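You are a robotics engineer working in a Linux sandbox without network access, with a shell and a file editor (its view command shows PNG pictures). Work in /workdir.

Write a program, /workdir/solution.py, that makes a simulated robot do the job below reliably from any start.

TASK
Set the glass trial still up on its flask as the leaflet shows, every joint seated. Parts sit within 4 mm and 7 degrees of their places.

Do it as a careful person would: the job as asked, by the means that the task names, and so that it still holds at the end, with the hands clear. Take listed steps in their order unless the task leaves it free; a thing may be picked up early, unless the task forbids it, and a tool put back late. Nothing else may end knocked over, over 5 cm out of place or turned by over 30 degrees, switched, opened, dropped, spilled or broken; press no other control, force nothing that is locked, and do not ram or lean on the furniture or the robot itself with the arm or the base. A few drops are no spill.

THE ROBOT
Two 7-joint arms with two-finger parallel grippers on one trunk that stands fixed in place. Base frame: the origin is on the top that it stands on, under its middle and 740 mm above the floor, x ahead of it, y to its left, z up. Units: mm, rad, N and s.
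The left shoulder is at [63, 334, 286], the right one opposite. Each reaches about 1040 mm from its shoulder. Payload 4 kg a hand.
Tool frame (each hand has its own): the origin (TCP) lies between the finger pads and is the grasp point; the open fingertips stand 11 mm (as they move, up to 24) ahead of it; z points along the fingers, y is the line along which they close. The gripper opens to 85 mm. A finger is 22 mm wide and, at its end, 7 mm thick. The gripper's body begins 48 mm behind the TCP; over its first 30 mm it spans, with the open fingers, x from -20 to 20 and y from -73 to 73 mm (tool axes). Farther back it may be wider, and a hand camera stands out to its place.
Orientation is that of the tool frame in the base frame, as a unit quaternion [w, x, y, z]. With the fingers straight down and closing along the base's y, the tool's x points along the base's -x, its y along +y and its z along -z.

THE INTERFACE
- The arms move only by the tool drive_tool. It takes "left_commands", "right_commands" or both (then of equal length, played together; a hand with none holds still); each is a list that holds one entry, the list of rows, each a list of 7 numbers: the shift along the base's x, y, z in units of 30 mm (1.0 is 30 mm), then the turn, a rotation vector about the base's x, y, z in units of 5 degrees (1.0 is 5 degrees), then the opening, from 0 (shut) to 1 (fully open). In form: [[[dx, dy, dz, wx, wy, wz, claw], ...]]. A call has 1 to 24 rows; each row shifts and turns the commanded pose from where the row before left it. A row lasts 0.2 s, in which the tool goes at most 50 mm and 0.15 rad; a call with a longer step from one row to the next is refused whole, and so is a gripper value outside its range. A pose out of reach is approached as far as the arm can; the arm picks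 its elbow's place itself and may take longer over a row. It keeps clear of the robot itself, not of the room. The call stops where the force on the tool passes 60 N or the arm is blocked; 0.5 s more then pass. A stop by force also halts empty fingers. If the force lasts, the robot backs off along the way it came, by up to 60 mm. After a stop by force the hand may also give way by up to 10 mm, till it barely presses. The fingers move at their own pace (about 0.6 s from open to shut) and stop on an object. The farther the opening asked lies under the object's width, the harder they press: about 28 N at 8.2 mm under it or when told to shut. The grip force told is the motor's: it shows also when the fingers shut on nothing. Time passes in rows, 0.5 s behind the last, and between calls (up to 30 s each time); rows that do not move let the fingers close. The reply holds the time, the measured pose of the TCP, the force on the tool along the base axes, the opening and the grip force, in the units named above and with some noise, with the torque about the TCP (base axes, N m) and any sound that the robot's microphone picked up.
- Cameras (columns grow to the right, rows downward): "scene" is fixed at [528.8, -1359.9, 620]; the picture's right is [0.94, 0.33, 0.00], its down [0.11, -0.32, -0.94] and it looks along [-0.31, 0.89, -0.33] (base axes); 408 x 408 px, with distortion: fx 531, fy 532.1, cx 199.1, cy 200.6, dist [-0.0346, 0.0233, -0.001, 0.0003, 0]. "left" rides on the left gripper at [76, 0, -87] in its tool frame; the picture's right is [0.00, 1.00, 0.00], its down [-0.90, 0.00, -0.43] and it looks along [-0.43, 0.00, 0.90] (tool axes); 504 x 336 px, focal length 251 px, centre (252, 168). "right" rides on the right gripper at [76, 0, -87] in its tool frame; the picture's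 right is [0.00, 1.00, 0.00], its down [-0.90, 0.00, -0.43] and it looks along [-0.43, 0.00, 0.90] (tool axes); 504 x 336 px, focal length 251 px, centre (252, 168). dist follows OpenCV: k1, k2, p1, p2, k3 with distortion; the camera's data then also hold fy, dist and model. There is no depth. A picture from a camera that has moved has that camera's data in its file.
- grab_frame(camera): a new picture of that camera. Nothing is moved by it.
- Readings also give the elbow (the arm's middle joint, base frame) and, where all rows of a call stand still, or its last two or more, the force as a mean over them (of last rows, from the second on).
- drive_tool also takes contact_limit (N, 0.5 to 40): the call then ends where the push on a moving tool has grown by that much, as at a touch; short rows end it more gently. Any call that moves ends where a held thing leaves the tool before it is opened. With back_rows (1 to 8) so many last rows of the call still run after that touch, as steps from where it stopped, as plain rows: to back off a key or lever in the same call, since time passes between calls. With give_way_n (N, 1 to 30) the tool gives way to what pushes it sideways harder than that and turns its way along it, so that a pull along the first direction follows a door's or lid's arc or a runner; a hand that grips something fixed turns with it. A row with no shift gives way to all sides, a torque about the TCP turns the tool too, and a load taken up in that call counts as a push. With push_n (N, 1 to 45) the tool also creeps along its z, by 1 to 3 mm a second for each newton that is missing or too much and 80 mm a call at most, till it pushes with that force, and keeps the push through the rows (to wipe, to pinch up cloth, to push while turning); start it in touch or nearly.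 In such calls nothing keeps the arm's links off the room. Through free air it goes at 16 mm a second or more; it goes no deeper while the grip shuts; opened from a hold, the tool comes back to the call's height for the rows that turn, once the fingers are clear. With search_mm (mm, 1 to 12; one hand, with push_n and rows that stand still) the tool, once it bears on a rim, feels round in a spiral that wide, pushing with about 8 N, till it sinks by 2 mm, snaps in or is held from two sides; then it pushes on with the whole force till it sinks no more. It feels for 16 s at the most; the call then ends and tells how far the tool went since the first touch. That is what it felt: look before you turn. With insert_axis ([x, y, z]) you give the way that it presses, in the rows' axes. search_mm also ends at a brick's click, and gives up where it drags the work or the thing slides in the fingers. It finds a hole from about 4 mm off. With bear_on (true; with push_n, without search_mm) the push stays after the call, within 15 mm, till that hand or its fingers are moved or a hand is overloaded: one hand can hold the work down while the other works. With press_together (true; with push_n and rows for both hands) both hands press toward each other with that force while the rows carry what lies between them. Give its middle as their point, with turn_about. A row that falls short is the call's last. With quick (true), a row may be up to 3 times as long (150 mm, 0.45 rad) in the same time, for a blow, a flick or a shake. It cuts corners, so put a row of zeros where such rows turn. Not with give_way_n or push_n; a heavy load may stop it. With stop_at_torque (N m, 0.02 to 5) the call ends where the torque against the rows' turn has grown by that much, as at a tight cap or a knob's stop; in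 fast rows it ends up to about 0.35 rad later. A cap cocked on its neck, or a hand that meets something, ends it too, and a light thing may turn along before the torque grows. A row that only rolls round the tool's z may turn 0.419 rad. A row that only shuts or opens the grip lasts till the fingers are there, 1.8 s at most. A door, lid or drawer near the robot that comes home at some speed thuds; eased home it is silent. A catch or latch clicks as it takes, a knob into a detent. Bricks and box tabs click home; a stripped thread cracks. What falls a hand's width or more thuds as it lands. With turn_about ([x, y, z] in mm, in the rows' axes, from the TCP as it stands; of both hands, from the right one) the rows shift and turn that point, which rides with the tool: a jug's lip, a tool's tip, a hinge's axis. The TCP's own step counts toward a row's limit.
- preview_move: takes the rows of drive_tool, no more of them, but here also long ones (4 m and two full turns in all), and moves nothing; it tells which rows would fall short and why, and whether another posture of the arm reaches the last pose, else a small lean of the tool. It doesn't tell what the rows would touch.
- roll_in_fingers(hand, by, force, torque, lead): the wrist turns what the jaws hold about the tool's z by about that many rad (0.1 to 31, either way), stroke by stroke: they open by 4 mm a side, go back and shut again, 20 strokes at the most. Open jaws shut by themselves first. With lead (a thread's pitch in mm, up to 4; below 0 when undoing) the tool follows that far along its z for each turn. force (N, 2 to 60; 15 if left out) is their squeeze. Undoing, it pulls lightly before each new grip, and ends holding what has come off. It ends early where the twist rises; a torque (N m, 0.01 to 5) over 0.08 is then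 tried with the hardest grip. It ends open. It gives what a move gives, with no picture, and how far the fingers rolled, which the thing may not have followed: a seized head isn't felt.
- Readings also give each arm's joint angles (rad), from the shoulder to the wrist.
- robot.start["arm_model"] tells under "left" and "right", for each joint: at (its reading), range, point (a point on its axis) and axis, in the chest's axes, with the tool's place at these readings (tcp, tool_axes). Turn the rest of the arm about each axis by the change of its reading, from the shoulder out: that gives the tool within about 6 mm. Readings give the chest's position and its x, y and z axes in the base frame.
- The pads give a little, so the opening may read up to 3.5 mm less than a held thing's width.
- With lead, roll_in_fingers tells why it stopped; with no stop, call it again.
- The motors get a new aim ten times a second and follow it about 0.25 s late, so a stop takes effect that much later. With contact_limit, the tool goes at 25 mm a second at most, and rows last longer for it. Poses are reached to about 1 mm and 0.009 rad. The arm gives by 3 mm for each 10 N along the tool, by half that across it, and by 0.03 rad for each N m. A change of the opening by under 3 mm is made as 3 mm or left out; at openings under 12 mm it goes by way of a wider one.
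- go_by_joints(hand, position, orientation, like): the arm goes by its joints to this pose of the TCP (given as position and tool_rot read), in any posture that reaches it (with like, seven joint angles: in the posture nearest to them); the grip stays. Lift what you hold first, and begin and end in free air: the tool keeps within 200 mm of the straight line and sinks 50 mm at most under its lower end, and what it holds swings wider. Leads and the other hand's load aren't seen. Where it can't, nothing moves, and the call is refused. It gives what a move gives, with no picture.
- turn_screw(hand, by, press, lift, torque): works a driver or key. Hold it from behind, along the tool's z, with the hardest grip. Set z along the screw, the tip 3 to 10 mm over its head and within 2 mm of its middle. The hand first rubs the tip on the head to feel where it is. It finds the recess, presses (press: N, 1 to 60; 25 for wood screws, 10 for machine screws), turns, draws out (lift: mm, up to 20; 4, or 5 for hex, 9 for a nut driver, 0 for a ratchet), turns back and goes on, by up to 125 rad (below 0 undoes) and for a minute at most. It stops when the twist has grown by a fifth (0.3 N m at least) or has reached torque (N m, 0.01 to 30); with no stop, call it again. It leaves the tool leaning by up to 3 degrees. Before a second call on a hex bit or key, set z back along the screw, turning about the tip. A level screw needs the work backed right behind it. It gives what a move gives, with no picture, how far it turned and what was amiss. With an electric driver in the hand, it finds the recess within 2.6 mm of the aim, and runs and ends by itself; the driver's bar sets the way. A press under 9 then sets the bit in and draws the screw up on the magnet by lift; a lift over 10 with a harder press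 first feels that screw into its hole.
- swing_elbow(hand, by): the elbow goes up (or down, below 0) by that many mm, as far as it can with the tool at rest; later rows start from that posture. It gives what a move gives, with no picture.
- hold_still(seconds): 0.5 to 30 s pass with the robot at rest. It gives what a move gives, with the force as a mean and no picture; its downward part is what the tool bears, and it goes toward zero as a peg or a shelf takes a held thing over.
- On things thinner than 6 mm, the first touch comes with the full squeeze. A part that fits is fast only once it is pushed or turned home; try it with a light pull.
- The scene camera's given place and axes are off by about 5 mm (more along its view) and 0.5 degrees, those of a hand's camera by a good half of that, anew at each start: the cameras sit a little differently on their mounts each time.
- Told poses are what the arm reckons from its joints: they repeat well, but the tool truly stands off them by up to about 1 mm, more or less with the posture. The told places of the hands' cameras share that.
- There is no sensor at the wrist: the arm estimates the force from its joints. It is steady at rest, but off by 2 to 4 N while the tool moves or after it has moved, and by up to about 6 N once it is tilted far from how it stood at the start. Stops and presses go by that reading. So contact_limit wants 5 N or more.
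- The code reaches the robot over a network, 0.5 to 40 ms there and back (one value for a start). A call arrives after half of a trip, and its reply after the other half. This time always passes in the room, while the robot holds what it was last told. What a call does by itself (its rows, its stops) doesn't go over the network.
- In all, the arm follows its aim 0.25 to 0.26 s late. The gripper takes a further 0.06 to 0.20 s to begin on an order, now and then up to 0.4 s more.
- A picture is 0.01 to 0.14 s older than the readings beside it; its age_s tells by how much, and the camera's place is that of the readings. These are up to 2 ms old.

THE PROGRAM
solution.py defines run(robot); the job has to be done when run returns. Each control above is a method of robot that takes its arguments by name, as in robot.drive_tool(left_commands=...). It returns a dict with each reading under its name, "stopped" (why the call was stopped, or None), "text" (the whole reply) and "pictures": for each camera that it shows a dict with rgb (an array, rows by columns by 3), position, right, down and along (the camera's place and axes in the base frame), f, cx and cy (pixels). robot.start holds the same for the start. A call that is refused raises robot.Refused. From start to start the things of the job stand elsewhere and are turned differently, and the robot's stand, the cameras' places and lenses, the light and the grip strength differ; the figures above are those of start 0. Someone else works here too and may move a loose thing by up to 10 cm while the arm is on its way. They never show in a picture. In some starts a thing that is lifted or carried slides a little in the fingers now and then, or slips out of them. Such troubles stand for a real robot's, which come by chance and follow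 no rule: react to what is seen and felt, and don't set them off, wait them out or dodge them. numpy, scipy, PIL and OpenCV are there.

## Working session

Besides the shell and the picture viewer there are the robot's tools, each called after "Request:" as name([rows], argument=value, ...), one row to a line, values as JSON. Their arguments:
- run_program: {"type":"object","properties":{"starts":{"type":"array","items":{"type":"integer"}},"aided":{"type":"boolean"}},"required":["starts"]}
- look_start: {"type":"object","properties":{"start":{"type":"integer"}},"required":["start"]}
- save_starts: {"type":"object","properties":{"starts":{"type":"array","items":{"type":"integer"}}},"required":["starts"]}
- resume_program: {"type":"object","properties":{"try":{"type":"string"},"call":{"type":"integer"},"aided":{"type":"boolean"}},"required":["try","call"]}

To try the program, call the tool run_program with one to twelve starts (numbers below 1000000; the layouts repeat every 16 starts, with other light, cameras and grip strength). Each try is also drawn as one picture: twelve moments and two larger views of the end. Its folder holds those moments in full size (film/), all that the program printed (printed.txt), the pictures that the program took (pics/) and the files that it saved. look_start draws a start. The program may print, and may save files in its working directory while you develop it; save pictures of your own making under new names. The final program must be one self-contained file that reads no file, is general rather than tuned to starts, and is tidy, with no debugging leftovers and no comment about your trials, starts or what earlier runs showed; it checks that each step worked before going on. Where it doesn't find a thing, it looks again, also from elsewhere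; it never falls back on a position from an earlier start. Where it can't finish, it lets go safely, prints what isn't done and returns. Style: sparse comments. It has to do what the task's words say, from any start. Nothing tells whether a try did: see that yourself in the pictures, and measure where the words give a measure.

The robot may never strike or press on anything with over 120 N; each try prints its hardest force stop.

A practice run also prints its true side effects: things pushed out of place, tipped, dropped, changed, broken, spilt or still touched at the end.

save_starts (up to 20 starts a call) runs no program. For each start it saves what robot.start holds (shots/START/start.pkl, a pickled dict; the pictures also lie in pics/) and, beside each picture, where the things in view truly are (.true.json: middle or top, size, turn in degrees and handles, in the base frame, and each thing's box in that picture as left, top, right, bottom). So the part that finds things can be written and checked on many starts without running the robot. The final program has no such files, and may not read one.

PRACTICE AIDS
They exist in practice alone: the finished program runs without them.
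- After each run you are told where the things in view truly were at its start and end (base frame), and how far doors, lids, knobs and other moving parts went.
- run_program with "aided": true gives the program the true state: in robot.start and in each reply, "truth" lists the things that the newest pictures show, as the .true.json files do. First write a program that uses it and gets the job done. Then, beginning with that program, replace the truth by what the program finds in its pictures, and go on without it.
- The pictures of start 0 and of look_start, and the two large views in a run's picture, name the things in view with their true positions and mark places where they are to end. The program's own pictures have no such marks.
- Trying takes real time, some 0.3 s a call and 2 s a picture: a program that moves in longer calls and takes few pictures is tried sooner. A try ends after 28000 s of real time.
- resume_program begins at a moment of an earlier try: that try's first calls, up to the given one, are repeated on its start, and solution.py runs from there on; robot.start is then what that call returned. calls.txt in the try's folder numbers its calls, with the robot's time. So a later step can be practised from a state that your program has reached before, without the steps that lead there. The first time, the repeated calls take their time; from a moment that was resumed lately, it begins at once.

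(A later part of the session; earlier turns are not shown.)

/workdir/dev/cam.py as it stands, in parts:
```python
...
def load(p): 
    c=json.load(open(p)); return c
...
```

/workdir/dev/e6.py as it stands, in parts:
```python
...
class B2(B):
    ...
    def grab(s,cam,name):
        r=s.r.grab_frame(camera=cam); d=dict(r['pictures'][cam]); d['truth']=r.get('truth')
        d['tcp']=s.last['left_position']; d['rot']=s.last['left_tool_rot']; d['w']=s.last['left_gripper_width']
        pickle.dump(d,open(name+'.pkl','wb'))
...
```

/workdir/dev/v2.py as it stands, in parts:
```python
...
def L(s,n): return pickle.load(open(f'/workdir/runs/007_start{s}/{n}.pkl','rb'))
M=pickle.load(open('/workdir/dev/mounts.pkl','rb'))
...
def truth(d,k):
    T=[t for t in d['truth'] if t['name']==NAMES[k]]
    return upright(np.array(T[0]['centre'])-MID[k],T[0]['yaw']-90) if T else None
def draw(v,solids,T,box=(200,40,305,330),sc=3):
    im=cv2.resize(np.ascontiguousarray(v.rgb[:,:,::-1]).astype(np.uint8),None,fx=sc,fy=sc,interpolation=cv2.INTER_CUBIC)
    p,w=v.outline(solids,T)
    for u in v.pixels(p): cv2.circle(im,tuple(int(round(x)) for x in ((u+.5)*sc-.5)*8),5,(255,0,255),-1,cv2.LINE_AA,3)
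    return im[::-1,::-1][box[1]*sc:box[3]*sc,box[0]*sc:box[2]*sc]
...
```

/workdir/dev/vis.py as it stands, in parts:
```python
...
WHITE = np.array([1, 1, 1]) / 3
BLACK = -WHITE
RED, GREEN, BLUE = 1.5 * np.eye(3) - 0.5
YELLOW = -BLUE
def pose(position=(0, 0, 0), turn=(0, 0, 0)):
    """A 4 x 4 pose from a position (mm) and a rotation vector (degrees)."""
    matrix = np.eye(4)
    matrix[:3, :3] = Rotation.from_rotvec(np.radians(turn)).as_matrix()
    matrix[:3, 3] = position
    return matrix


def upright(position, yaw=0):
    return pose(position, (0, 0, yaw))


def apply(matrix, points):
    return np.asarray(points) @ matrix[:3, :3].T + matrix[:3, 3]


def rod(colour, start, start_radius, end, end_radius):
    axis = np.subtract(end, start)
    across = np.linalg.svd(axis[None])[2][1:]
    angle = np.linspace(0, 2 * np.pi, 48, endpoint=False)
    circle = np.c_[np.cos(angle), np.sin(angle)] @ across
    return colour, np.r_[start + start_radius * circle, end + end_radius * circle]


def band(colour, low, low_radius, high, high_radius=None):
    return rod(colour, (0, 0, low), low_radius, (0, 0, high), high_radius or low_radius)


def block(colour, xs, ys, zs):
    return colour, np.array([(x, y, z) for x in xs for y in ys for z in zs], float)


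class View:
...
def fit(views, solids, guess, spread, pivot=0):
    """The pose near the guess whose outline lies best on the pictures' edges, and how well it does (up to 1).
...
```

```bash
cd /workdir; cat > dev/models.py <<'E'
from vis import *
def rim(top): return [band(WHITE, top - 0.8, 13.1, top), band(BLACK, top - 0.01, 9.6, top)]
JOINT=[band(WHITE,-24,7.7,0,9.4),band(WHITE,0,13.5,4)]
S={0:JOINT+[band(RED,14,11,28)],
    1:[band(YELLOW,-82,3,0),band(YELLOW,12,3,61),band(BLACK,0,6.5,12),band(RED,-93,3,-82)],
    2:JOINT+rim(76)+[block(BLUE,(10.4,17.7),(-2,2),(6.7,23))],
    3:JOINT+[band(GREEN,6,10,21)],
    4:JOINT+rim(56),
    5:JOINT+rim(60)+[band(YELLOW,13,16,16,18.3),rod(BLACK,(17.6,0,27.8),3.7,(29.7,0,32.6),3.7)],
    6:JOINT+[band(WHITE,-43,4.5,-24),band(BLUE,19.7,12,30.3)]+[rod(BLUE,(0,s*6.3,30),4.5,(0,s*9.5,45),3.3) for s in(-1,1)]}
TIP=[-24,-94,-24,-24,-24,-24,-44]; GRIP=[22,38,66,16,48,54,26]
E
cat > dev/v4.py <<'E'
import sys; sys.path.insert(0,'/workdir/dev')
from v2 import *
rg=np.random.default_rng(1)
for tag in 'cd':
  for k in range(7):
    yaw=-157.5 if k==5 else -112.5
    E=[];t0=time.time()
    for s in range(6,14):
        d=L(s,f'p{k}{tag}'); v=View(d,M[s]); T=truth(d,k)
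        if T is None: continue
        ax=upright((0,0,0),yaw); spin=np.linalg.inv(ax)@upright((0,0,0),np.degrees(np.arctan2(T[1,0],T[0,0])))
        sol=[(c,apply(spin,p)) for c,p in S[k]]
        for rep in range(3):
            g=upright(T[:3,3],yaw)@pose((0,0,GRIP[k]))@pose(rg.uniform(-1,1,3)*(5,1,5),rg.uniform(-1,1,3)*(1,5,0))@pose((0,0,-GRIP[k]))
            F,m=fit([v],sol,g,(3,.8,3,1,3,0),GRIP[k])
            D=np.linalg.inv(upright(T[:3,3],yaw))@F
            E.append([*(apply(D,(0,0,TIP[k]))-(0,0,TIP[k])),D[0,2]*57.3,D[1,2]*57.3,m])
    E=np.array(E); print(tag,k,'mean',E.mean(0),'sd',E.std(0),'max',abs(E-E.mean(0)).max(0),round((time.time()-t0)/len(E),2),flush=True)
E
time python3 dev/v4.py
```

```text
c 0 mean [-0.02  0.29 -1.67  1.32 -0.4   0.46] sd [0.76 0.81 1.11 0.48 0.58 0.03] max [1.19 1.93 2.65 1.12 1.28 0.06] 0.1
c 1 mean [ 1.3  -0.28  0.07 -0.81  0.15  0.52] sd [0.93 0.69 0.91 0.63 0.16 0.01] max [1.75 1.42 2.18 1.45 0.38 0.02] 0.17
c 2 mean [ 0.46  0.31 -1.43  1.42 -0.17  0.52] sd [0.45 0.61 0.39 0.25 0.26 0.02] max [0.84 0.97 0.76 0.41 0.66 0.03] 0.17
c 3 mean [ 0.33 -0.15 -0.96 -0.8   0.12  0.37] sd [0.57 0.64 0.57 0.52 0.27 0.04] max [1.29 1.12 1.26 0.98 0.55 0.08] 0.09
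c 4 mean [ 0.05  0.49 -0.69  0.32 -0.47  0.64] sd [0.83 0.88 0.47 0.93 0.62 0.01] max [1.82 1.65 1.   2.46 1.15 0.02] 0.15
c 5 mean [-0.79  0.52 -0.77  1.   -0.8   0.57] sd [0.69 0.81 0.31 0.34 0.44 0.01] max [1.51 1.67 0.73 0.66 0.78 0.02] 0.2
c 6 mean [ 0.25  0.12 -1.24  0.9  -0.4   0.53] sd [0.54 0.72 0.8  0.34 0.42 0.01] max [1.24 1.02 1.43 0.67 0.77 0.03] 0.11
d 0 mean [-1.03  0.9  -1.88  3.03 -1.06  0.36] sd [4.5  1.85 1.72 4.69 1.88 0.03] max [8.78 3.67 4.38 9.23 4.4  0.06] 0.1
d 1 mean [ 6.53 -0.18 -0.65 -2.81  0.12  0.55] sd [3.95 0.36 0.9  1.93 0.16 0.01] max [6.58 0.67 3.45 3.24 0.35 0.03] 0.16
d 2 mean [ 0.38  0.74 -1.65  1.58 -0.45  0.44] sd [0.89 0.61 0.46 0.71 0.48 0.03] max [2.24 1.49 0.81 1.52 1.42 0.05] 0.15
d 3 mean [ 1.01  0.25 -2.3  -0.3  -0.16  0.26] sd [1.23 1.52 1.09 1.96 1.54 0.04] max [3.38 3.44 2.68 5.3  4.28 0.08] 0.1
d 4 mean [ 4.1   2.24 -2.21 -1.93 -1.75  0.55] sd [2.96 0.92 1.13 1.53 0.88 0.02] max [4.68 2.12 2.1  2.24 2.   0.04] 0.14
d 5 mean [-0.34 -0.2  -0.99  0.83 -0.34  0.53] sd [0.72 0.89 0.45 0.44 0.45 0.02] max [1.47 1.63 0.78 1.24 1.04 0.03] 0.2
d 6 mean [ 0.95  0.52 -1.83  0.42 -0.39  0.48] sd [2.04 0.49 0.65 1.81 0.35 0.01] max [4.69 1.08 1.56 4.   0.67 0.02] 0.12
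real	0m47.620s
user	0m47.243s
sys	0m2.922s
```

```bash
cd /workdir; cat > dev/vis.py <<'E'
import cv2
import numpy as np
from scipy.optimize import least_squares
from scipy.spatial.transform import Rotation

WHITE, BLACK, RED, GREEN, BLUE, YELLOW = range(6)


def pose(position=(0, 0, 0), turn=(0, 0, 0)):
    """A 4 x 4 pose from a position (mm) and a rotation vector (degrees)."""
    matrix = np.eye(4)
    matrix[:3, :3] = Rotation.from_rotvec(np.radians(turn)).as_matrix()
    matrix[:3, 3] = position
    return matrix


def upright(position=(0, 0, 0), yaw=0):
    return pose(position, (0, 0, yaw))


def apply(matrix, points):
    return np.asarray(points) @ matrix[:3, :3].T + matrix[:3, 3]


def rod(colour, start, start_radius, end, end_radius):
    across = np.linalg.svd(np.subtract(end, start)[None])[2][1:]
    angle = np.linspace(0, 2 * np.pi, 48, endpoint=False)
    circle = np.c_[np.cos(angle), np.sin(angle)] @ across
    return colour, np.r_[start + start_radius * circle, end + end_radius * circle]


def band(colour, low, low_radius, high, high_radius=None):
    return rod(colour, (0, 0, low), low_radius, (0, 0, high), high_radius or low_radius)


def block(colour, xs, ys, zs):
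    return colour, np.array([(x, y, z) for x in xs for y in ys for z in zs], float)


def rim(top):
    return [band(WHITE, top - 0.8, 13.1, top), band(BLACK, top - 0.01, 9.6, top)]


def moved(solids, matrix):
    return [(colour, apply(matrix, cloud)) for colour, cloud in solids]


class View:
    def __init__(self, picture, mount):
        r, g, b = np.asarray(picture['rgb'], np.float32).transpose(2, 0, 1)
        tints = [r - g - abs(g - b), g - np.maximum(r, b), b - np.maximum(r, g), np.minimum(r, g) - b]
        self.layers = [(r + g + b) / 3, -(r + g + b) / 3, *np.maximum(tints, 0)]
        self.size = np.array(r.shape[::-1])
        self.told = np.eye(4)
        self.told[:3] = np.array([picture[k] for k in ('right', 'down', 'along', 'position')]).T
        self.focal, self.centre = picture['f'], np.array([picture['cx'], picture['cy']])
        self.camera = self.told @ mount
        self.slopes = {}

    def pixels(self, points):
        local = (points - self.camera[:3, 3]) @ self.camera[:3, :3]
        return self.focal * local[..., :2] / np.maximum(local[..., 2:], 1) + self.centre

    def match(self, points, inward, colours, blur):
        """For each set of outline points, the mean strength (up to 1) of the edges under them."""
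        if blur not in self.slopes:
            soft = [cv2.GaussianBlur(layer, (0, 0), blur) * float(np.hypot(blur, 1) / 8) for layer in self.layers]
            self.slopes[blur] = np.vstack([np.dstack([cv2.Sobel(s, -1, 1, 0), cv2.Sobel(s, -1, 0, 1)]) for s in soft])
        flat = np.clip(self.pixels(points), 0, self.size - 1)
        flat[..., 1] += colours * self.size[1]
        slope = cv2.remap(self.slopes[blur], flat.astype(np.float32), None, cv2.INTER_LINEAR)
        step = slope[..., 0] * inward[:, 0] + slope[..., 1] * inward[:, 1]
        return (step / (abs(step) + 12)).mean(-1)

    def outline(self, solids, where):
        """Points on the solids' visible outline, with their inward directions in the picture and their colours."""
        shapes = []
        for colour, cloud in moved(solids, where):
            flat = self.pixels(cloud)
            order = cv2.convexHull(flat.astype(np.float32), returnPoints=False)[:, 0]
            sides = flat[np.roll(order, -1)] - flat[order]
            length = np.linalg.norm(sides, axis=1) + 1e-6
            inward = sides[:, ::-1] * (-1, 1) / length[:, None]
            ends = np.cumsum(length)
            along = np.arange(0, ends[-1], max(1.5, ends[-1] / 120))
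            k = np.searchsorted(ends, along)
            rest = ((ends[k] - along) / length[k])[:, None]
            points = rest * cloud[order[k]] + (1 - rest) * cloud[np.roll(order, -1)[k]]
            distance = np.linalg.norm(cloud.mean(0) - self.camera[:3, 3])
            shapes.append((colour, distance, points, inward[k], inward, (inward * flat[order]).sum(1)))
        found = []
        for colour, distance, points, normals, _, _ in shapes:
            shown = np.ones(len(points), bool)
            for other_colour, other_distance, other, _, inward, bounds in shapes:
                if other is not points and (other_colour == colour or other_distance < distance - 1):
                    shown &= (self.pixels(points) @ inward.T < bounds - 1).any(1)
            found.append((points[shown], normals[shown], np.full(shown.sum(), colour)))
        return [np.concatenate(column) for column in zip(*found)]

    def shows(self, points):
        """Whether the points lie in the part of the picture that the fingers never cover."""
        flat = self.pixels(points) / self.size
        return ((flat > 0.03) & (flat < (0.97, 0.6))).all(-1)


def fit(views, solids, guess, spread, pivot=0):
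    """The pose near the guess whose outline lies best on the pictures' edges, and its match.

    The spread is the guess's doubt along and about its own axes (mm, degrees); it turns about the pivot's height.
    """
    random = np.random.default_rng(0)
    spread = np.array(spread, float)
    free = np.flatnonzero(spread)
    solids = moved(solids, pose((0, 0, -pivot)))
    base = best = guess @ pose((0, 0, pivot))
    mean, cov = np.zeros(len(free)), np.eye(len(free))
    for blur, counts in ((2.0, (1200, 400, 400, 400)), (1.2, (300,) * 4), (0.7, (300,) * 4)):
        outlines = [view.outline(solids, best) for view in views]
        cov = cov + np.diag(np.minimum(1, 0.3 * blur / spread[free]) ** 2)
        for count in counts:
            draws = np.r_[[mean], random.multivariate_normal(mean, cov, count)]
            moves = np.zeros((len(draws), 6))
            moves[:, free] = draws * spread[free]
            turns = base[:3, :3] @ Rotation.from_rotvec(np.radians(moves[:, 3:])).as_matrix() @ best[:3, :3].T
            shifts = apply(base, moves[:, :3])[:, None]
            match = np.mean([view.match((points - best[:3, 3]) @ turns.transpose(0, 2, 1) + shifts, *rest, blur)
                             for view, (points, *rest) in zip(views, outlines)], 0)
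            elite = np.argsort(0.002 * (draws ** 2).sum(1) - match)[:30]
            mean = draws[elite[:10]].mean(0)
            cov = 1.5 * (draws[elite] - mean).T @ (draws[elite] - mean) / len(elite)
        move = moves[elite[:10]].mean(0)
        best = base @ pose(move[:3], move[3:])
    return best @ pose((0, 0, -pivot)), match[elite[0]]


def fit_spin(views, solids, marks, where, span):
    """Turns a pose about its own axis, by the span at most, till the marks lie on the pictures' edges."""
    def match(angle, blur):
        total = 0
        for view in views:
            points, *rest = view.outline(solids + marks, where @ upright(yaw=angle))
            total += len(points) * view.match(points[None], *rest, blur)[0]
        return total

    angles = np.arange(-span, span + 1, 3.0)
    rough = angles[np.argmax([match(angle, 1.2) for angle in angles])]
    angles = rough + np.arange(-4, 4.1, 0.5)
    matches = np.array([match(angle, 0.7) for angle in angles])
    return where @ upright(yaw=np.average(angles, weights=np.exp(matches - matches.max())))


def search(views, solids, height, count=3):
    """The likeliest places of upright solids whose origin is at this height, best first, each with its match."""
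    tile = np.array([(x, y, 0) for x in np.arange(-24, 24, 3) for y in np.arange(-24, 24, 3)], float)
    top = (0, 0, max(cloud[:, 2].max() for _, cloud in solids))
    peaks = []
    for middle in [np.array((x, y, height), float) for x in range(24, 360, 48) for y in range(-720, 480, 48)]:
        scores = []
        for view in views:
            if view.shows(middle + top) and view.shows(middle):
                points, *rest = view.outline(solids, pose(middle))
                scores.append(view.match(points[::2] + tile[:, None], *(r[::2] for r in rest), 1.2))
        if scores:
            score = np.sum(scores, 0) / (len(scores) + 0.3)
            peaks.append((score.max(), middle + tile[score.argmax()]))
    found = []
    for _, place in sorted(peaks, key=lambda peak: -peak[0])[:count]:
        seeing = [view for view in views if view.shows(place + top) and view.shows(place)] or views
        found.append(fit(seeing, solids, pose(place), (2, 2, 0, 0, 0, 0)))
    return sorted(found, key=lambda entry: -entry[1])
E
cat > dev/models.py <<'E'
from vis import *
CONE=[band(WHITE,-24,7.7,0,9.4)]; COLLAR=[band(WHITE,0,13.5,4)]
TOP={0:COLLAR+[band(RED,14,11,28)],
    1:[band(YELLOW,-45,3,0),band(YELLOW,12,3,61),band(BLACK,0,6.5,12)],
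    2:COLLAR+rim(76),
    3:COLLAR+[band(GREEN,6,10,21)],
    4:COLLAR+rim(56),
    5:rim(60)+[band(YELLOW,13,16,16,18.3)],
    6:COLLAR+[band(BLUE,19.7,12,30.3)]}
MARK={2:[block(BLUE,(10.4,17.7),(-2,2),(6.7,23))],5:[rod(BLACK,(17.6,0,27.8),3.7,(29.7,0,32.6),3.7)],6:[rod(BLUE,(0,s*6.3,30),4.5,(0,s*9.5,45),3.3) for s in(-1,1)]}
LOW={k:CONE for k in range(7)}; LOW[1]=[band(YELLOW,-82,3,0),band(RED,-93,3,-82)]; LOW[6]=CONE+[band(WHITE,-43,4.5,-24)]; LOW[5]=CONE+COLLAR
S={k:TOP[k]+LOW[k]+MARK.get(k,[]) for k in range(7)}
TIP=[-24,-94,-24,-24,-24,-24,-44]; GRIP=[22,38,66,16,48,54,26]
NECK=rim(140)+[band(RED,116,14,124)]
E
cat > dev/v5.py <<'E'
import sys; sys.path.insert(0,'/workdir/dev')
from v2 import *
TRUE=[(165,71),(165,-502.6),(165,-437),(165,-305),(165,137),(165,-371),(165,5)]
for s in map(int,sys.argv[1:]):
    vs=[View(L(s,f's{i}'),M[s]) for i in range(4)]
    for k in range(8):
        t=time.time()
        r=search(vs,NECK if k==7 else TOP[k],0 if k==7 else 97 if k==1 else 50,4)
        print(s,k,[(tuple((F[:2,3]-(TRUE+[(115,-150)])[k]).round(1).tolist()),round(float(m),2)) for F,m in r],round(time.time()-t,1))
E
sed -i 's/p,w=v.outline(solids,T)/p,w,_=v.outline(solids,T)/' dev/v2.py; python3 dev/v5.py 6 9 12
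```

```text
6 0 [((0.0, 0.1), 0.68), ((0.0, 0.1), 0.68), ((-0.8, -377.0), 0.29), ((-0.4, 67.1), 0.26)] 0.5
6 1 [((25.2, 47.6), 0.31), ((69.6, 351.3), 0.11), ((47.5, 167.7), 0.1), ((11.9, 368.4), 0.08)] 0.3
6 2 [((-0.1, -0.4), 0.64), ((-64.5, 296.4), 0.47), ((-59.9, 251.8), 0.43), ((10.2, 73.8), 0.43)] 0.4
6 3 [((-0.4, -0.6), 0.65), ((-0.4, 443.0), 0.28), ((-0.1, 310.1), 0.26), ((-3.0, -134.1), 0.23)] 0.3
6 4 [((0.6, 0.0), 0.67), ((-11.5, -590.8), 0.49), ((-2.1, -510.8), 0.49), ((-84.9, -261.1), 0.28)] 0.5
6 5 [((0.5, -0.1), 0.65), ((3.2, 505.4), 0.42), ((-9.1, -79.5), 0.41), ((-77.2, 193.6), 0.29)] 0.5
6 6 [((-0.4, 0.1), 0.6), ((-0.9, -311.2), 0.25), ((-0.5, 133.3), 0.24), ((33.5, -119.6), 0.17)] 0.4
6 7 [((5.1, -42.3), 0.5), ((58.6, -275.2), 0.49), ((69.4, 280.7), 0.25), ((69.4, 259.2), 0.23)] 0.4
9 0 [((-2.1, 1.6), 0.67), ((-2.0, 1.5), 0.67), ((-1.5, -375.6), 0.28), ((-2.3, 68.5), 0.26)] 0.5
9 1 [((25.2, 48.8), 0.31), ((47.5, 168.6), 0.11), ((169.4, 315.3), 0.1), ((169.8, 254.0), 0.08)] 0.3
9 2 [((-0.6, 1.3), 0.61), ((-66.5, 297.6), 0.44), ((9.7, 74.9), 0.42), ((-61.5, 252.9), 0.41)] 0.4
9 3 [((-1.2, 0.6), 0.64), ((-2.0, 444.2), 0.31), ((-2.1, 377.6), 0.24), ((-4.4, -132.1), 0.23)] 0.4
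9 4 [((-1.3, 1.3), 0.64), ((-2.5, -509.3), 0.5), ((-11.8, -589.2), 0.5), ((-87.0, -258.4), 0.28)] 0.4
9 5 [((-0.1, 1.5), 0.64), ((1.2, 506.8), 0.44), ((-9.5, -77.9), 0.4), ((-84.1, 244.1), 0.22)] 0.5
9 6 [((-2.0, 1.2), 0.58), ((-1.6, -309.6), 0.26), ((-2.3, 134.7), 0.24), ((-2.2, 67.6), 0.21)] 0.4
9 7 [((3.7, -41.2), 0.48), ((58.4, -273.9), 0.48), ((67.8, 281.8), 0.25), ((67.8, 260.6), 0.22)] 0.4
12 0 [((0.2, 3.2), 0.63), ((0.2, 2.9), 0.63), ((-1.5, -374.5), 0.29), ((-0.6, 69.8), 0.25)] 0.4
12 1 [((25.7, 52.8), 0.3), ((48.4, 170.6), 0.1), ((169.4, 252.6), 0.08), ((-66.8, 286.6), 0.04)] 0.4
12 2 [((-0.9, 2.7), 0.61), ((-65.4, 299.1), 0.44), ((-60.5, 253.8), 0.41), ((12.2, 560.1), 0.29)] 0.4
12 3 [((-1.1, 1.9), 0.67), ((-0.7, 445.8), 0.31), ((-0.4, 313.2), 0.24), ((-3.5, -130.9), 0.22)] 0.3
12 4 [((0.2, 2.6), 0.65), ((-3.0, -507.7), 0.55), ((-12.7, -588.6), 0.47), ((-87.4, -256.9), 0.25)] 0.4
12 5 [((-0.1, 2.2), 0.65), ((2.6, 508.1), 0.46), ((-10.3, -77.2), 0.4), ((-78.6, 196.3), 0.23)] 0.4
12 6 [((-0.5, 3.2), 0.56), ((-1.5, -308.5), 0.28), ((-0.7, 135.9), 0.25), ((0.0, 69.0), 0.18)] 0.4
12 7 [((5.1, -40.6), 0.5), ((58.2, -271.9), 0.48), ((69.1, 282.9), 0.25), ((70.3, 261.3), 0.23)] 0.4
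```

```bash
cd /workdir; cat > dev/v6.py <<'E'
import sys; sys.path.insert(0,'/workdir/dev')
from v2 import *
g=dict(x1=108,y=42,z0=8,z1=45,r=14,a=116,b=124)
def B(g): return [block(WHITE,(70,g['x1']),(-g['y'],g['y']),(g['z0'],g['z1']))]
def Rg(g): return rim(140)+[band(RED,g['a'],g['r'],g['b'])]
V=[View(L(s,n),M[s]) for s in(6,8,9) for n in('s0','s1','s2','s3','c0','c1','c2','c3')]; T=upright((115,-150,0))
for f,ps in((B,['x1','y','z0','z1']),(Rg,['r','a','b'])):
    def sc(g,bl):
        t=0
        for v in V:
            p,*r=v.outline(f(g),T); t+=v.match(p[None],*r,bl)[0]
        return t/len(V)
    for bl,st in((2.,3),(2.,2),(1.2,1),(1.2,.5)):
        for p in ps*2:
            c=[(sc({**g,p:g[p]+k*st},bl),g[p]+k*st) for k in range(-3,4)]; g[p]=max(c)[1]
    print(g,sc(g,.7))
cv2.imwrite('/workdir/pics/m1.png',np.hstack([np.ascontiguousarray(x) for x in[
 (lambda v,im:[cv2.circle(im,tuple(int(x) for x in u*1.2),1,(255,0,255),-1) for u in v.pixels(v.outline(B(g)+Rg(g),T)[0])] and im[::-1,::-1])(View(L(6,n),M[6]),cv2.resize(L(6,n)['rgb'][:,:,::-1],None,fx=1.2,fy=1.2)) for n in('s1','s3','c0')]]))
E
python3 dev/v6.py
```

```text
{'x1': 114.0, 'y': 45.0, 'z0': 4.5, 'z1': 33.0, 'r': 14, 'a': 116, 'b': 124} 0.13220976816889843
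{'x1': 114.0, 'y': 45.0, 'z0': 4.5, 'z1': 33.0, 'r': 15.0, 'a': 118.5, 'b': 125.0} 0.5643265379736322
```

View /workdir/pics/m1.png

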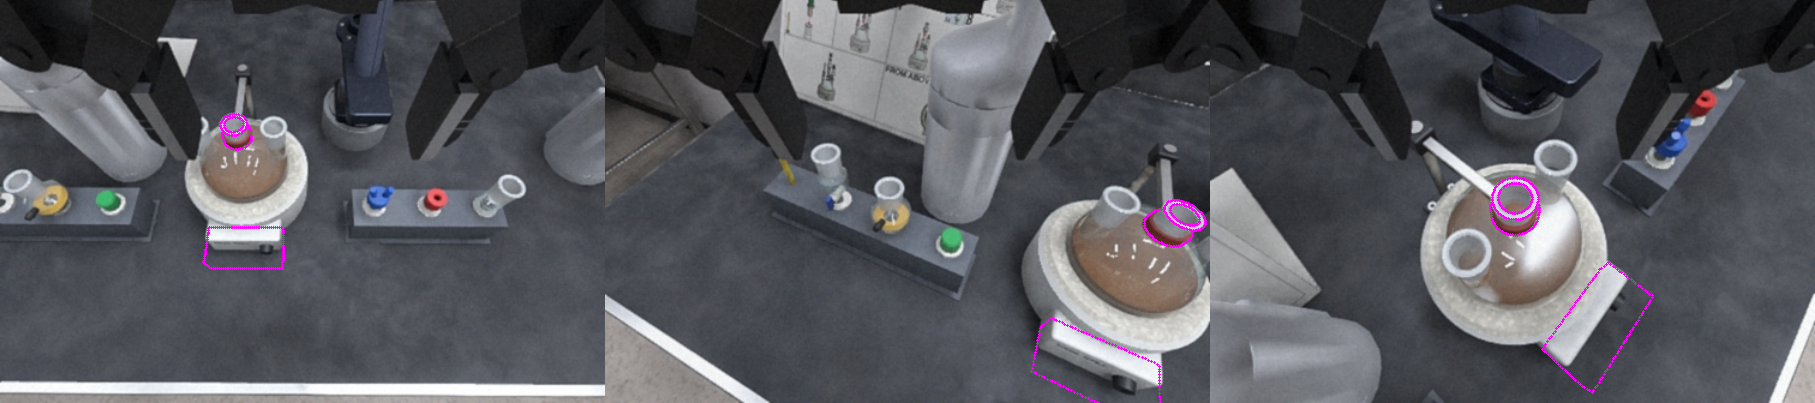

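```bash
cd /workdir; sed -i "s/g=dict(x1=108,y=42,z0=8,z1=45/g=dict(x1=92,y=43,z0=4,z1=40/; s/block(WHITE,(70,/block(WHITE,(60,/" dev/v6.py; python3 dev/v6.py; python3 - <<'E'
import pickle
S=pickle.load(open('/workdir/shots/0/start.pkl','rb'))
print([k for k in S]); print(S['arm_model'].keys(), S['arm_model']['left'].keys()); print(S['chest axes'])
E
head -12 runs/007_start6/calls.txt | cut -c1-200
```

```text
{'x1': 89.0, 'y': 43.0, 'z0': 1.0, 'z1': 42.0, 'r': 14, 'a': 116, 'b': 124} 0.3729950274818874
{'x1': 89.0, 'y': 43.0, 'z0': 1.0, 'z1': 42.0, 'r': 15.0, 'a': 118.5, 'b': 125.0} 0.5643265379736322
['stopped', 'text', 'clock', 'left_position', 'left_tool_rot', 'left_force', 'left_moment', 'left_gripper_width', 'left_grasp_force', 'left_joint angles', 'left_elbow', 'right_position', 'right_tool_rot', 'right_force', 'right_moment', 'right_gripper_width', 'right_grasp_force', 'right_joint angles', 'right_elbow', 'chest position', 'chest axes', 'pictures', 'arm_model']
dict_keys(['left', 'right']) dict_keys(['at', 'range', 'point', 'axis', 'slides', 'tcp', 'tool_axes'])
[[1.0, -0.0002, 0.0], [0.0002, 1.0, 0.0], [0.0, 0.0, 1.0]]
1 5.2 s go_by_joints
2 15.6 s go_by_joints
3 15.6 s grab_frame
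4 17.2 s drive_tool
5 17.2 s grab_frame
6 18.5 s drive_tool
7 18.5 s grab_frame
8 19.8 s drive_tool
9 19.8 s grab_frame
10 19.8 s preview_move
11 23.3 s drive_tool
12 23.3 s grab_frame
```

```bash
cd /workdir; python3 - <<'E'
v=open('dev/vis.py').read()
head='''"""Sets the trial still up on its flask, with the left arm and its hand camera. Units: mm and degrees."""
from dataclasses import dataclass, field

'''
rest='''

@dataclass(eq=False)
class Part:
    """A part's frame has z along its axis, its origin under the collar and x toward the still's front."""
    name: str
    crown: list
    body: list
    stem: list
    length: float
    height: float
    grip: float
    width: float
    seat: object
    marks: list = field(default_factory=list)
    rack: float = 50
    tilts: tuple = (0, 10, 20, 30, 40)

    @property
    def shown(self):
        return self.crown + self.body


CONE = [band(WHITE, -24, 7.7, 0, 9.4)]
COLLAR = [band(WHITE, 0, 13.5, 4)]
LEFT_NECK, CENTRE_NECK, RIGHT_NECK = NECKS = (0, -40, 136), (0, 0, 140), (0, 40, 136)
CLAMPED_NECK = rim(140) + [band(RED, 118.5, 15, 125)]
SIDE_NECKS = moved(rim(0), pose(LEFT_NECK)) + moved(rim(0), pose(RIGHT_NECK))
CONTROL_BOX = [block(WHITE, (60, 89), (-43, 43), (1, 42))]

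ADAPTER = Part('thermometer adapter', [band(RED, 14, 11, 28)], COLLAR, CONE, 24, 28, 26, 21, LEFT_NECK)
THERMOMETER = Part('thermometer', [band(YELLOW, 12, 3, 61), band(BLACK, 0, 6.5, 12)], [],
                   [band(YELLOW, -82, 3, 0), band(RED, -93, 3, -82)], 94, 62, 36, 6, ADAPTER, rack=97, tilts=(36, 30, 44))
FUNNEL = Part('feed funnel', rim(76), COLLAR, CONE, 24, 76, 65, 24, RIGHT_NECK,
              marks=[block(BLUE, (10.4, 17.7), (-2, 2), (6.7, 23))])
STOPPER = Part('stopper', [band(GREEN, 6, 10, 21)], COLLAR, CONE, 24, 21, 23, 21, FUNNEL)
COLUMN = Part('packed column', rim(56), COLLAR, CONE, 24, 56, 48, 24, CENTRE_NECK)
HEAD = Part('still head', rim(60), [band(YELLOW, 13, 16, 16, 18.3)], COLLAR + CONE, 24, 60, 55, 24, COLUMN,
            marks=[rod(BLACK, (17.6, 0, 27.8), 3.7, (29.7, 0, 32.6), 3.7)])
COLD_FINGER = Part('cold finger', [band(BLUE, 19.7, 12, 30.3)], COLLAR, CONE + [band(WHITE, -43, 4.5, -24)], 44, 46, 29, 24, HEAD,
                   marks=[rod(BLUE, (0, 6.3 * side, 30), 4.5, (0, 9.5 * side, 45), 3.3) for side in (-1, 1)])
LEAFLET_ORDER = [ADAPTER, THERMOMETER, FUNNEL, STOPPER, COLUMN, HEAD, COLD_FINGER]

PARKED_JOINTS = [0, -0.45, 1.3, 1.75, 0.45, 1.55, -1.0]
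WORKING_JOINTS = [0.8, 0.15, 0, 1.7, 0, 1.3, -0.8]
SURVEYS = [[((250, 110, 290), -180, 18), ((250, -90, 290), -180, 18), ((250, -260, 260), -160, 25), ((270, -380, 230), -135, 40)],
           [((300, -330, 240), -150, 30), ((300, -160, 270), -180, 25), ((300, 20, 270), -180, 25), ((280, 220, 290), -180, 15)]]
WORKING_YAW = -112.5
SEEN = 0.36


class Trouble(Exception):
    pass


def tool_pose(position, yaw, tilt):
    """Fingers down, the camera looking along the yaw, and the fingers raised toward that way by the tilt."""
    return upright(position, yaw) @ pose(turn=(0, -tilt, 0)) @ np.diag([-1, 1, -1, 1])


def raised(matrix, by):
    return pose((0, 0, by)) @ matrix


def placed(matrix, position):
    return pose(position - matrix[:3, 3]) @ matrix


def yaw_of(matrix):
    return np.degrees(np.arctan2(-matrix[0, 1], matrix[1, 1]))


def wrap(angle, period=360):
    return (angle + period / 2) % period - period / 2


def rows_between(start, end, claw, step=40, turn_step=7.5):
    shift = end[:3, 3] - start[:3, 3]
    turn = np.degrees(Rotation.from_matrix(end[:3, :3] @ start[:3, :3].T).as_rotvec())
    count = int(np.ceil(max(np.linalg.norm(shift) / step, np.linalg.norm(turn) / turn_step, 1)))
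    return [[float(value) for value in (*(shift / count / 30), *(turn / count / 5), claw)]] * count


class Hand:
    def __init__(self, robot):
        self.robot, self.reply = robot, robot.start
        self.aim, self.claw = self.tool, 1.0
        self.mount = np.eye(4)

    @property
    def tool(self):
        w, *xyz = self.reply['left_tool_rot']
        return pose(self.reply['left_position'], np.degrees(Rotation.from_quat([*xyz, w]).as_rotvec()))

    @property
    def width(self):
        return self.reply['left_gripper_width']

    def go_by_joints(self, side, target, like):
        *xyz, w = Rotation.from_matrix(target[:3, :3]).as_quat().tolist()
        self.reply = self.robot.go_by_joints(hand=side, position=target[:3, 3].tolist(), orientation=[w, *xyz], like=like)
        self.aim = self.tool

    def park_other_arm(self):
        start = self.robot.start
        model = start['arm_model']['right']
        chest = np.eye(4)
        chest[:3] = np.c_[np.transpose(start['chest axes']), start['chest position']]
        target = np.eye(4)
        target[:3] = np.c_[np.transpose(model['tool_axes']), model['tcp']]
        for angle, at, point, axis in list(zip(PARKED_JOINTS, model['at'], model['point'], model['axis']))[::-1]:
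            target = pose(point, np.degrees(angle - at) * np.array(axis)) @ pose(np.negative(point)) @ target
        self.go_by_joints('right', chest @ target, PARKED_JOINTS)

    def drive(self, rows, **limits):
        for first in range(0, len(rows), 24):
            self.reply = self.robot.drive_tool(left_commands=[rows[first:first + 24]], **limits)
            if self.reply['stopped']:
                break

    def try_move(self, target, step=40, **limits):
        self.drive(rows_between(self.aim, target, self.claw, step), **limits)
        miss = np.linalg.inv(target) @ self.tool
        turn = np.degrees(Rotation.from_matrix(miss[:3, :3]).as_rotvec())
        arrived = not self.reply['stopped'] and np.linalg.norm(miss[:3, 3]) < 4 and np.linalg.norm(turn) < 3
        # Half of a small miss is taken as drift of the commanded pose, the rest as noise.
        self.aim = target @ pose(miss[:3, 3] / 2, turn / 2) if arrived else self.tool
        return arrived

    def move(self, target, step=40):
        if not self.try_move(target, step):
            raise Trouble(self.reply['stopped'] or 'the arm fell short')

    def reaches(self, targets):
        rows = [row for start, end in zip([self.aim] + targets, targets) for row in rows_between(start, end, self.claw, 1e4, 360)]
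        return 'left hand would fall short' not in self.robot.preview_move(left_commands=[rows])

    def set_opening(self, width):
        self.claw = width / 85
        self.drive(rows_between(self.aim, self.aim, self.claw))

    def press(self):
        """Pushes down with about 10 N, by the arm's own give, and eases off."""
        low = raised(self.aim, -5)
        self.drive(rows_between(self.aim, low, self.claw, 1.5) + rows_between(low, self.aim, self.claw, 2.5))
        self.aim = self.tool

    def look(self):
        return View(self.robot.grab_frame(camera='left')['pictures']['left'], self.mount)


class Job:
    def __init__(self, robot):
        self.hand = Hand(robot)
        self.flask = None
        self.places = {}
        self.seated = []
        self.holding = self.held = None
        self.spin = 0

    def seat_of(self, part):
        if isinstance(part.seat, Part):
            return upright(self.places[part.seat][:3, 3] + (0, 0, part.seat.height), yaw_of(self.flask))
        return self.flask @ pose(part.seat)

    @property
    def ceiling(self):
        return max([CENTRE_NECK[2]] + [where[2, 3] + part.height for part, where in self.places.items()
                                       if self.on_flask(where)])

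    def on_flask(self, where):
        return np.linalg.norm(where[:2, 3] - self.flask[:2, 3]) < 60

    @property
    def lane(self):
        """The x at which the hand travels along the bench, in front of the racks and the flask."""
        return self.flask[0, 3] + 125

    def clear_out(self):
        """Brings the hand up and out to the lane."""
        hand = self.hand
        x, y, z = hand.aim[:3, 3]
        near_flask = np.hypot(x - self.flask[0, 3], y - self.flask[1, 3]) < 110
        height = max(z, self.ceiling + 42 if near_flask else 190)
        if height > z + 1:
            hand.try_move(raised(hand.aim, height - z), 20)
        if x < self.lane - 10:
            hand.try_move(placed(hand.aim, (self.lane, y + np.clip(self.flask[1, 3] - y, -50, 50) * (not near_flask), height)))

    def survey(self, stations):
        views = []
        self.hand.claw = 1.0
        for station in stations:
            self.hand.try_move(tool_pose(*station))
            views.append(self.hand.look())
        return views

    def find_flask(self):
        views = []
        for stations in SURVEYS:
            views += self.survey(stations)
            for where, _ in search(views, CLAMPED_NECK, 0):
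                near = [view for view in views if view.shows(apply(where, CENTRE_NECK))]
                where = fit_spin(near, CLAMPED_NECK, SIDE_NECKS + CONTROL_BOX, where, 180)
                where, match = fit(near, CLAMPED_NECK + SIDE_NECKS, where, (2, 2, 0, 0, 0, 2))
                if match > SEEN:
                    self.flask = where
                    return views
        raise Trouble('the flask was not found')

    def calibrate(self):
        """Finds the flask's exact place and the camera's seat on its mount from the necks, seen from four sides."""
        sightings = []
        for yaw, tilt, height in ((-112.5, 25, 55), (-112.5, 0, 65), (-180, 20, 55), (-230, 0, 65)):
            self.hand.try_move(tool_pose(apply(self.flask, CENTRE_NECK) + (0, 0, height), yaw, tilt))
            view = self.hand.look()
            rough, _ = fit([view], CLAMPED_NECK + SIDE_NECKS, self.flask, (6, 6, 0, 0, 0, 3))
            for neck in NECKS:
                where, match = fit([view], rim(0), rough @ pose(neck), (1.5, 1.5, 0, 0, 0, 0))
                if match > SEEN:
                    sightings.append((view, neck, view.pixels(where[:3, 3])))

        def misfit(x):
            errors = []
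            for view, neck, pixel in sightings:
                view.camera = view.told @ pose(x[:3], x[3:6])
                errors.extend(view.pixels(apply(self.flask @ upright(x[6:9], x[9]), neck)) - pixel)
            return np.r_[errors, x / (3, 3, 3, 0.3, 0.3, 0.3, 20, 20, 0.5, 20)]

        result = least_squares(misfit, np.zeros(10), loss='soft_l1')
        if len(sightings) < 8 or np.median(abs(result.fun[:-10])) > 1:
            raise Trouble('the necks were not seen clearly')
        self.hand.mount = pose(result.x[:3], result.x[3:6])
        self.flask = self.flask @ upright(result.x[6:9], result.x[9])

    def find_parts(self, views):
        for view in views:
            view.camera = view.told @ self.hand.mount
        finds = [(match, part, where) for part in LEAFLET_ORDER if part not in self.places
                 for where, match in search(views, part.shown, part.rack)]
        for match, part, where in sorted(finds, key=lambda find: -find[0]):
            taken = any(np.linalg.norm(where[:2, 3] - other[:2, 3]) < 25 for other in self.places.values())
            if match > SEEN and part not in self.places and not taken and not self.on_flask(where):
                where = where @ upright(yaw=yaw_of(self.flask))
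                if part.marks:
                    near = [view for view in views if view.shows(where[:3, 3])]
                    where = fit_spin(near, part.shown, part.marks, where, 90 if part is COLD_FINGER else 180)
                self.places[part] = where

    def locate(self, part):
        for stations in SURVEYS:
            if part not in self.places:
                self.clear_out()
                self.find_parts(self.survey(stations))
        if part not in self.places:
            raise Trouble('it was not found')

    def grasp_pose(self, part, yaw, tilt):
        """The sockets have eight flats, so the yaw is kept square to them."""
        where = self.places[part]
        return tool_pose(apply(where, (0, 0, part.grip)), yaw_of(where) + yaw, tilt) @ pose((0, 0, -8))

    def choose_grasp(self, part):
        square = yaw_of(self.flask) - yaw_of(self.places[part])
        square = 45 * round(wrap(square) / 45)
        for yaw in WORKING_YAW + square + np.array([0, -45, -90, 45]):
            for tilt in part.tilts:
                grasp = self.grasp_pose(part, yaw, tilt)
                start = placed(grasp, self.hand.aim[:3, 3])
                if self.hand.reaches([start, raised(grasp, 62), grasp]):
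                    return yaw, tilt
        raise Trouble('it is out of reach')

    def pick(self, part):
        hand = self.hand
        self.locate(part)
        self.clear_out()
        x, y, _ = self.places[part][:3, 3]
        height = self.ceiling + 42 if self.on_flask(self.places[part]) else 200
        hand.claw = (part.width + 22) / 85
        hand.try_move(tool_pose((self.lane, np.clip(y, self.flask[1, 3] - 140, None), height), WORKING_YAW, 0))
        choice = self.choose_grasp(part)
        above = raised(self.grasp_pose(part, *choice), 50)
        if above[2, 3] < height - 10:
            hand.try_move(placed(above, (x + 20, y + np.clip(hand.aim[1, 3] - y, -40, 40), height)))
        hand.move(above)
        view = hand.look()
        where, match = fit([view], part.shown, self.places[part], (3, 3, 0, 0, 0, 0))
        if match < SEEN:
            del self.places[part]
            raise Trouble('it is not where it was seen')
        if part.marks:
            where = fit_spin([view], part.shown, part.marks, where, 9)
        self.places[part] = where
        grasp = self.grasp_pose(part, *choice)
        hand.move(raised(grasp, 30))
        if not hand.try_move(grasp, 10, contact_limit=10):
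            raise Trouble('the fingers met something on the way down')
        hand.set_opening(0)
        if abs(hand.width - part.width) > 3:
            hand.set_opening(part.width + 22)
            raise Trouble('the grip is not right')
        hand.aim = hand.tool
        self.spin = wrap(yaw_of(where) - yaw_of(hand.tool))
        self.held = np.linalg.inv(hand.tool) @ where @ upright(yaw=-self.spin)
        self.held[1, 3] = 0
        self.holding = part
        del self.places[part]
        hand.move(raised(hand.aim, min(part.length, 47) + 12), 10)

    def carry(self, target, step=40):
        """Moves the held part's frame to the target."""
        self.hand.try_move(target @ np.linalg.inv(self.held), step)
        self.check_grip()

    def check_grip(self):
        if self.hand.width < self.holding.width - 3.5:
            self.holding = None
            raise Trouble('it slipped out of the fingers')

    def inspect(self):
        """Measures, over the bare bench, how the part sits in the fingers."""
        hand, part = self.hand, self.holding
        self.clear_out()
        self.carry(upright((self.lane + 30, self.flask[1, 3] - 50, part.length + 115), WORKING_YAW))
        view = hand.look()
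        solids = part.shown + part.stem
        marks = moved(part.marks, upright(yaw=self.spin))
        where, match = fit([view], solids + marks, hand.tool @ self.held, (3, 0.8, 3, 1, 3, 0), part.grip)
        if match < 0.8 * SEEN:
            raise Trouble('it is not seen clearly in the fingers')
        self.held = np.linalg.inv(hand.tool) @ where
        if part.marks:
            turned = fit_spin([view], solids, part.marks, where @ upright(yaw=self.spin), 30)
            self.spin = wrap(yaw_of(turned) - yaw_of(where))
        return self.crown_in_hand(view)

    def crown_in_hand(self, view):
        where, _ = fit([view], self.holding.crown, self.hand.tool @ self.held, (0, 1, 3, 0, 0, 0))
        return apply(np.linalg.inv(self.hand.tool), where[:3, 3])

    def insert(self, socket):
        hand, part = self.hand, self.holding
        crown = self.inspect()
        seat = socket @ upright(yaw=-self.spin if part.marks else WORKING_YAW)
        over = raised(seat, max(self.ceiling - seat[2, 3], 0) * self.on_flask(seat) + part.length + 14)
        self.carry(placed(over, (self.lane + 20, *over[1:3, 3])))
        self.carry(over)
        self.carry(raised(seat, part.length + 6), 20)
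        if np.linalg.norm(self.crown_in_hand(hand.look()) - crown) > 1.3:
            self.carry(over, 20)
            raise Trouble('it slid in the fingers')
        hand.try_move(raised(seat, -6) @ np.linalg.inv(self.held), 5, contact_limit=8)
        self.check_grip()
        if abs((hand.tool @ self.held)[2, 3] - seat[2, 3]) > 3:
            hand.try_move(raised(hand.aim, over[2, 3] - (hand.tool @ self.held)[2, 3]), 10)
            raise Trouble('it did not go home')
        hand.press()
        hand.set_opening(part.width + 10)
        self.holding = None
        self.places[part] = socket
        hand.aim = hand.tool
        hand.try_move(raised(hand.aim, 45), 15)

    def check_seated(self, part):
        hand, seat = self.hand, self.seat_of(part)
        views = [hand.look()]
        if part.marks:
            hand.try_move(raised(hand.aim, max(self.ceiling + 42 - hand.aim[2, 3], 0)))
            hand.try_move(tool_pose(apply(seat, (30, 0, 0))[:2].tolist() + [hand.aim[2, 3]], yaw_of(seat) - 180, 25))
            views.append(hand.look())
        where, match = fit(views, part.crown, seat, (2, 2, 0, 0, 0, 0))
        if match < 0.8 * SEEN:
            del self.places[part]
            raise Trouble('it is not in its socket')
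        if part.marks:
            where = fit_spin(views[1:], part.shown, part.marks, where, 30)
        self.places[part] = where
        if np.linalg.norm(where[:3, 3] - seat[:3, 3]) > 3 or abs(wrap(yaw_of(where) - yaw_of(seat))) > 3.5:
            raise Trouble('it sits askew')

    def set_up(self, part):
        for _ in range(6):
            try:
                if self.holding is None:
                    self.pick(part)
                self.insert(self.seat_of(part))
                self.check_seated(part)
                self.seated.append(part)
                return
            except Trouble as trouble:
                print(f'{part.name}: {trouble}')


def run(robot):
    job = Job(robot)
    job.hand.park_other_arm()
    job.hand.go_by_joints('left', tool_pose(*SURVEYS[0][0]), WORKING_JOINTS)
    views = job.find_flask()
    job.calibrate()
    job.find_parts(views)
    for part in LEAFLET_ORDER:
        if job.holding is None and (part.seat in job.seated or not isinstance(part.seat, Part)):
            job.set_up(part)
    job.clear_out()
    missing = [part.name for part in LEAFLET_ORDER if part not in job.seated]
    print('Not done: ' + ', '.join(missing) if missing else 'The still is set up.')
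'''
open('dev/core.py','w').write(head+v+rest)
E
cat > dev/hook.py <<'E'


import sys as _sys, json as _json
np.set_printoptions(precision=1, suppress=True, linewidth=200)
_LOG = open('log.txt', 'w')
def _log(*a): print(*a, file=_LOG, flush=True)
_MID={'thermometer adapter':(0,0,2),'thermometer':(0,0,-16),'feed funnel':(1.5,0,26),'stopper':(0,0,-1.5),'packed column':(0,0,16),'still head':(6,0,18),'cold finger':(0,0,1)}
_ST={'part':None,'truth':None,'n':0}
def _who(n=2):
    f=_sys._getframe(n); o=[]
    while f and len(o)<2:
        if f.f_code.co_name not in('drive','try_move','move','carry','<listcomp>','look','set_opening','<lambda>') and not f.f_code.co_name.startswith('_'): o.append(f.f_code.co_name)
        f=f.f_back
    return o[0] if o else ''
def _tr():
    T=[t for t in (_ST['truth'] or []) if t['name']==_ST['part']]
    return f" | true {np.array(T[0]['centre'])-_MID[T[0]['name']]} y{T[0]['yaw']-90:.0f} t{T[0]['tilt']}" if T else ''
def _ps(w): return f"{w[:3,3]} yaw {yaw_of(w):.1f} lean {np.degrees(w[:2,2])} "
_fit,_spin=fit,fit_spin
def fit(*a,**k):
    w,m=_fit(*a,**k); c=_who()
    if c not in('search','calibrate','search_lying'): _log('    fit',c,_ps(w),f'm {m:.2f} moved {w[:3,3]-a[2][:3,3]}',_tr())
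    return w,m
def fit_spin(*a,**k):
    w=_spin(*a,**k); _log('    spin',_who(),f'{yaw_of(w):.1f} from {yaw_of(a[3]):.1f}',_tr()); return w
class _R:
    def __init__(s,r): s._r=r; s.start=r.start; s.Refused=r.Refused
    def __getattr__(s,n):
        f=getattr(s._r,n)
        def _g(**k):
            _ST['n']+=1
            try: r=f(**k)
            except s.Refused as e: _log('REFUSED',n,e); raise
            if r.get('truth'): _ST['truth']=r['truth']
            if n=='preview_move': _log('  preview',r['text'][:130]); return r
            if n=='grab_frame': _log(f"  #{_ST['n']} PIC",_who()); return r
            ex=[l[:110] for l in r['text'].split('\n') if not l.startswith(('left','right','chest','clock','pictures','truth'))]
            _log(f"  #{_ST['n']} {r['clock']:.0f}s {_who()} {r['left_position']} F{r['left_force']} w{r['left_gripper_width']}",*ex)
            return r
        return _g
def _wrap(name,after=None):
    f=getattr(Job,name)
    def _g(s,*a,**k):
        if name=='set_up': _ST['part']=a[0].name; _log('=====',a[0].name)
        try: r=f(s,*a,**k)
        except Trouble as e: _log('!! TROUBLE',name,e); raise
        if after: after(s)
        return r
    setattr(Job,name,_g)
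_wrap('calibrate',lambda s:_log('CAL mount',s.hand.mount[:3,3],'flask',_ps(s.flask)))
_wrap('find_parts',lambda s:[_log('FOUND',p.name,_ps(w)) for p,w in s.places.items()])
for _n in('set_up','pick','insert','check_seated'): _wrap(_n)
_run=run
def run(robot): _run(_R(robot))
E
cat > dev/b.sh <<'E'
cd /workdir; cat dev/core.py dev/hook.py > solution.py; python3 -m py_compile solution.py && echo built
E
sh dev/b.sh
```

```text
built
```

Request:
run_program(starts=[14], aided=true)

```text
start 14: the program ran to its end; ended at 270 s after 221 calls; force stops 0; side effects: none; picture: runs/009_start14/film.png
truly, at the start (base frame, mm): packed column middle [165.0, 137.0, 66.0], turned 90.0 degrees; still head middle [171.0, -371.0, 68.0], turned 90.0 degrees; cold finger middle [165.0, 5.0, 51.0], turned 90.0 degrees; thermometer adapter middle [165.0, 71.0, 52.0], turned 90.0 degrees; thermometer middle [165.0, -502.0, 81.0], turned 90.0 degrees; feed funnel middle [166.0, -437.0, 76.0], turned 90.0 degrees; stopper middle [165.0, -305.0, 49.0], turned 90.0 degrees
truly, at the end (base frame, mm): packed column middle [115.0, -150.0, 156.0], turned 90.0 degrees; still head middle [121.0, -150.0, 214.0], turned 90.0 degrees; cold finger middle [115.0, -149.0, 257.0], turned 90.0 degrees; thermometer adapter middle [116.0, -189.0, 138.0], turned 90.0 degrees; thermometer middle [115.0, -189.0, 148.0], turned 90.0 degrees; feed funnel middle [117.0, -110.0, 162.0], turned 91.0 degrees; stopper middle [115.0, -111.0, 211.0], turned 89.0 degrees; trial still leaflet middle [-166.0, -432.0, 133.0], turned 85.0 degrees
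still head: it sits askew
The still is set up.
```

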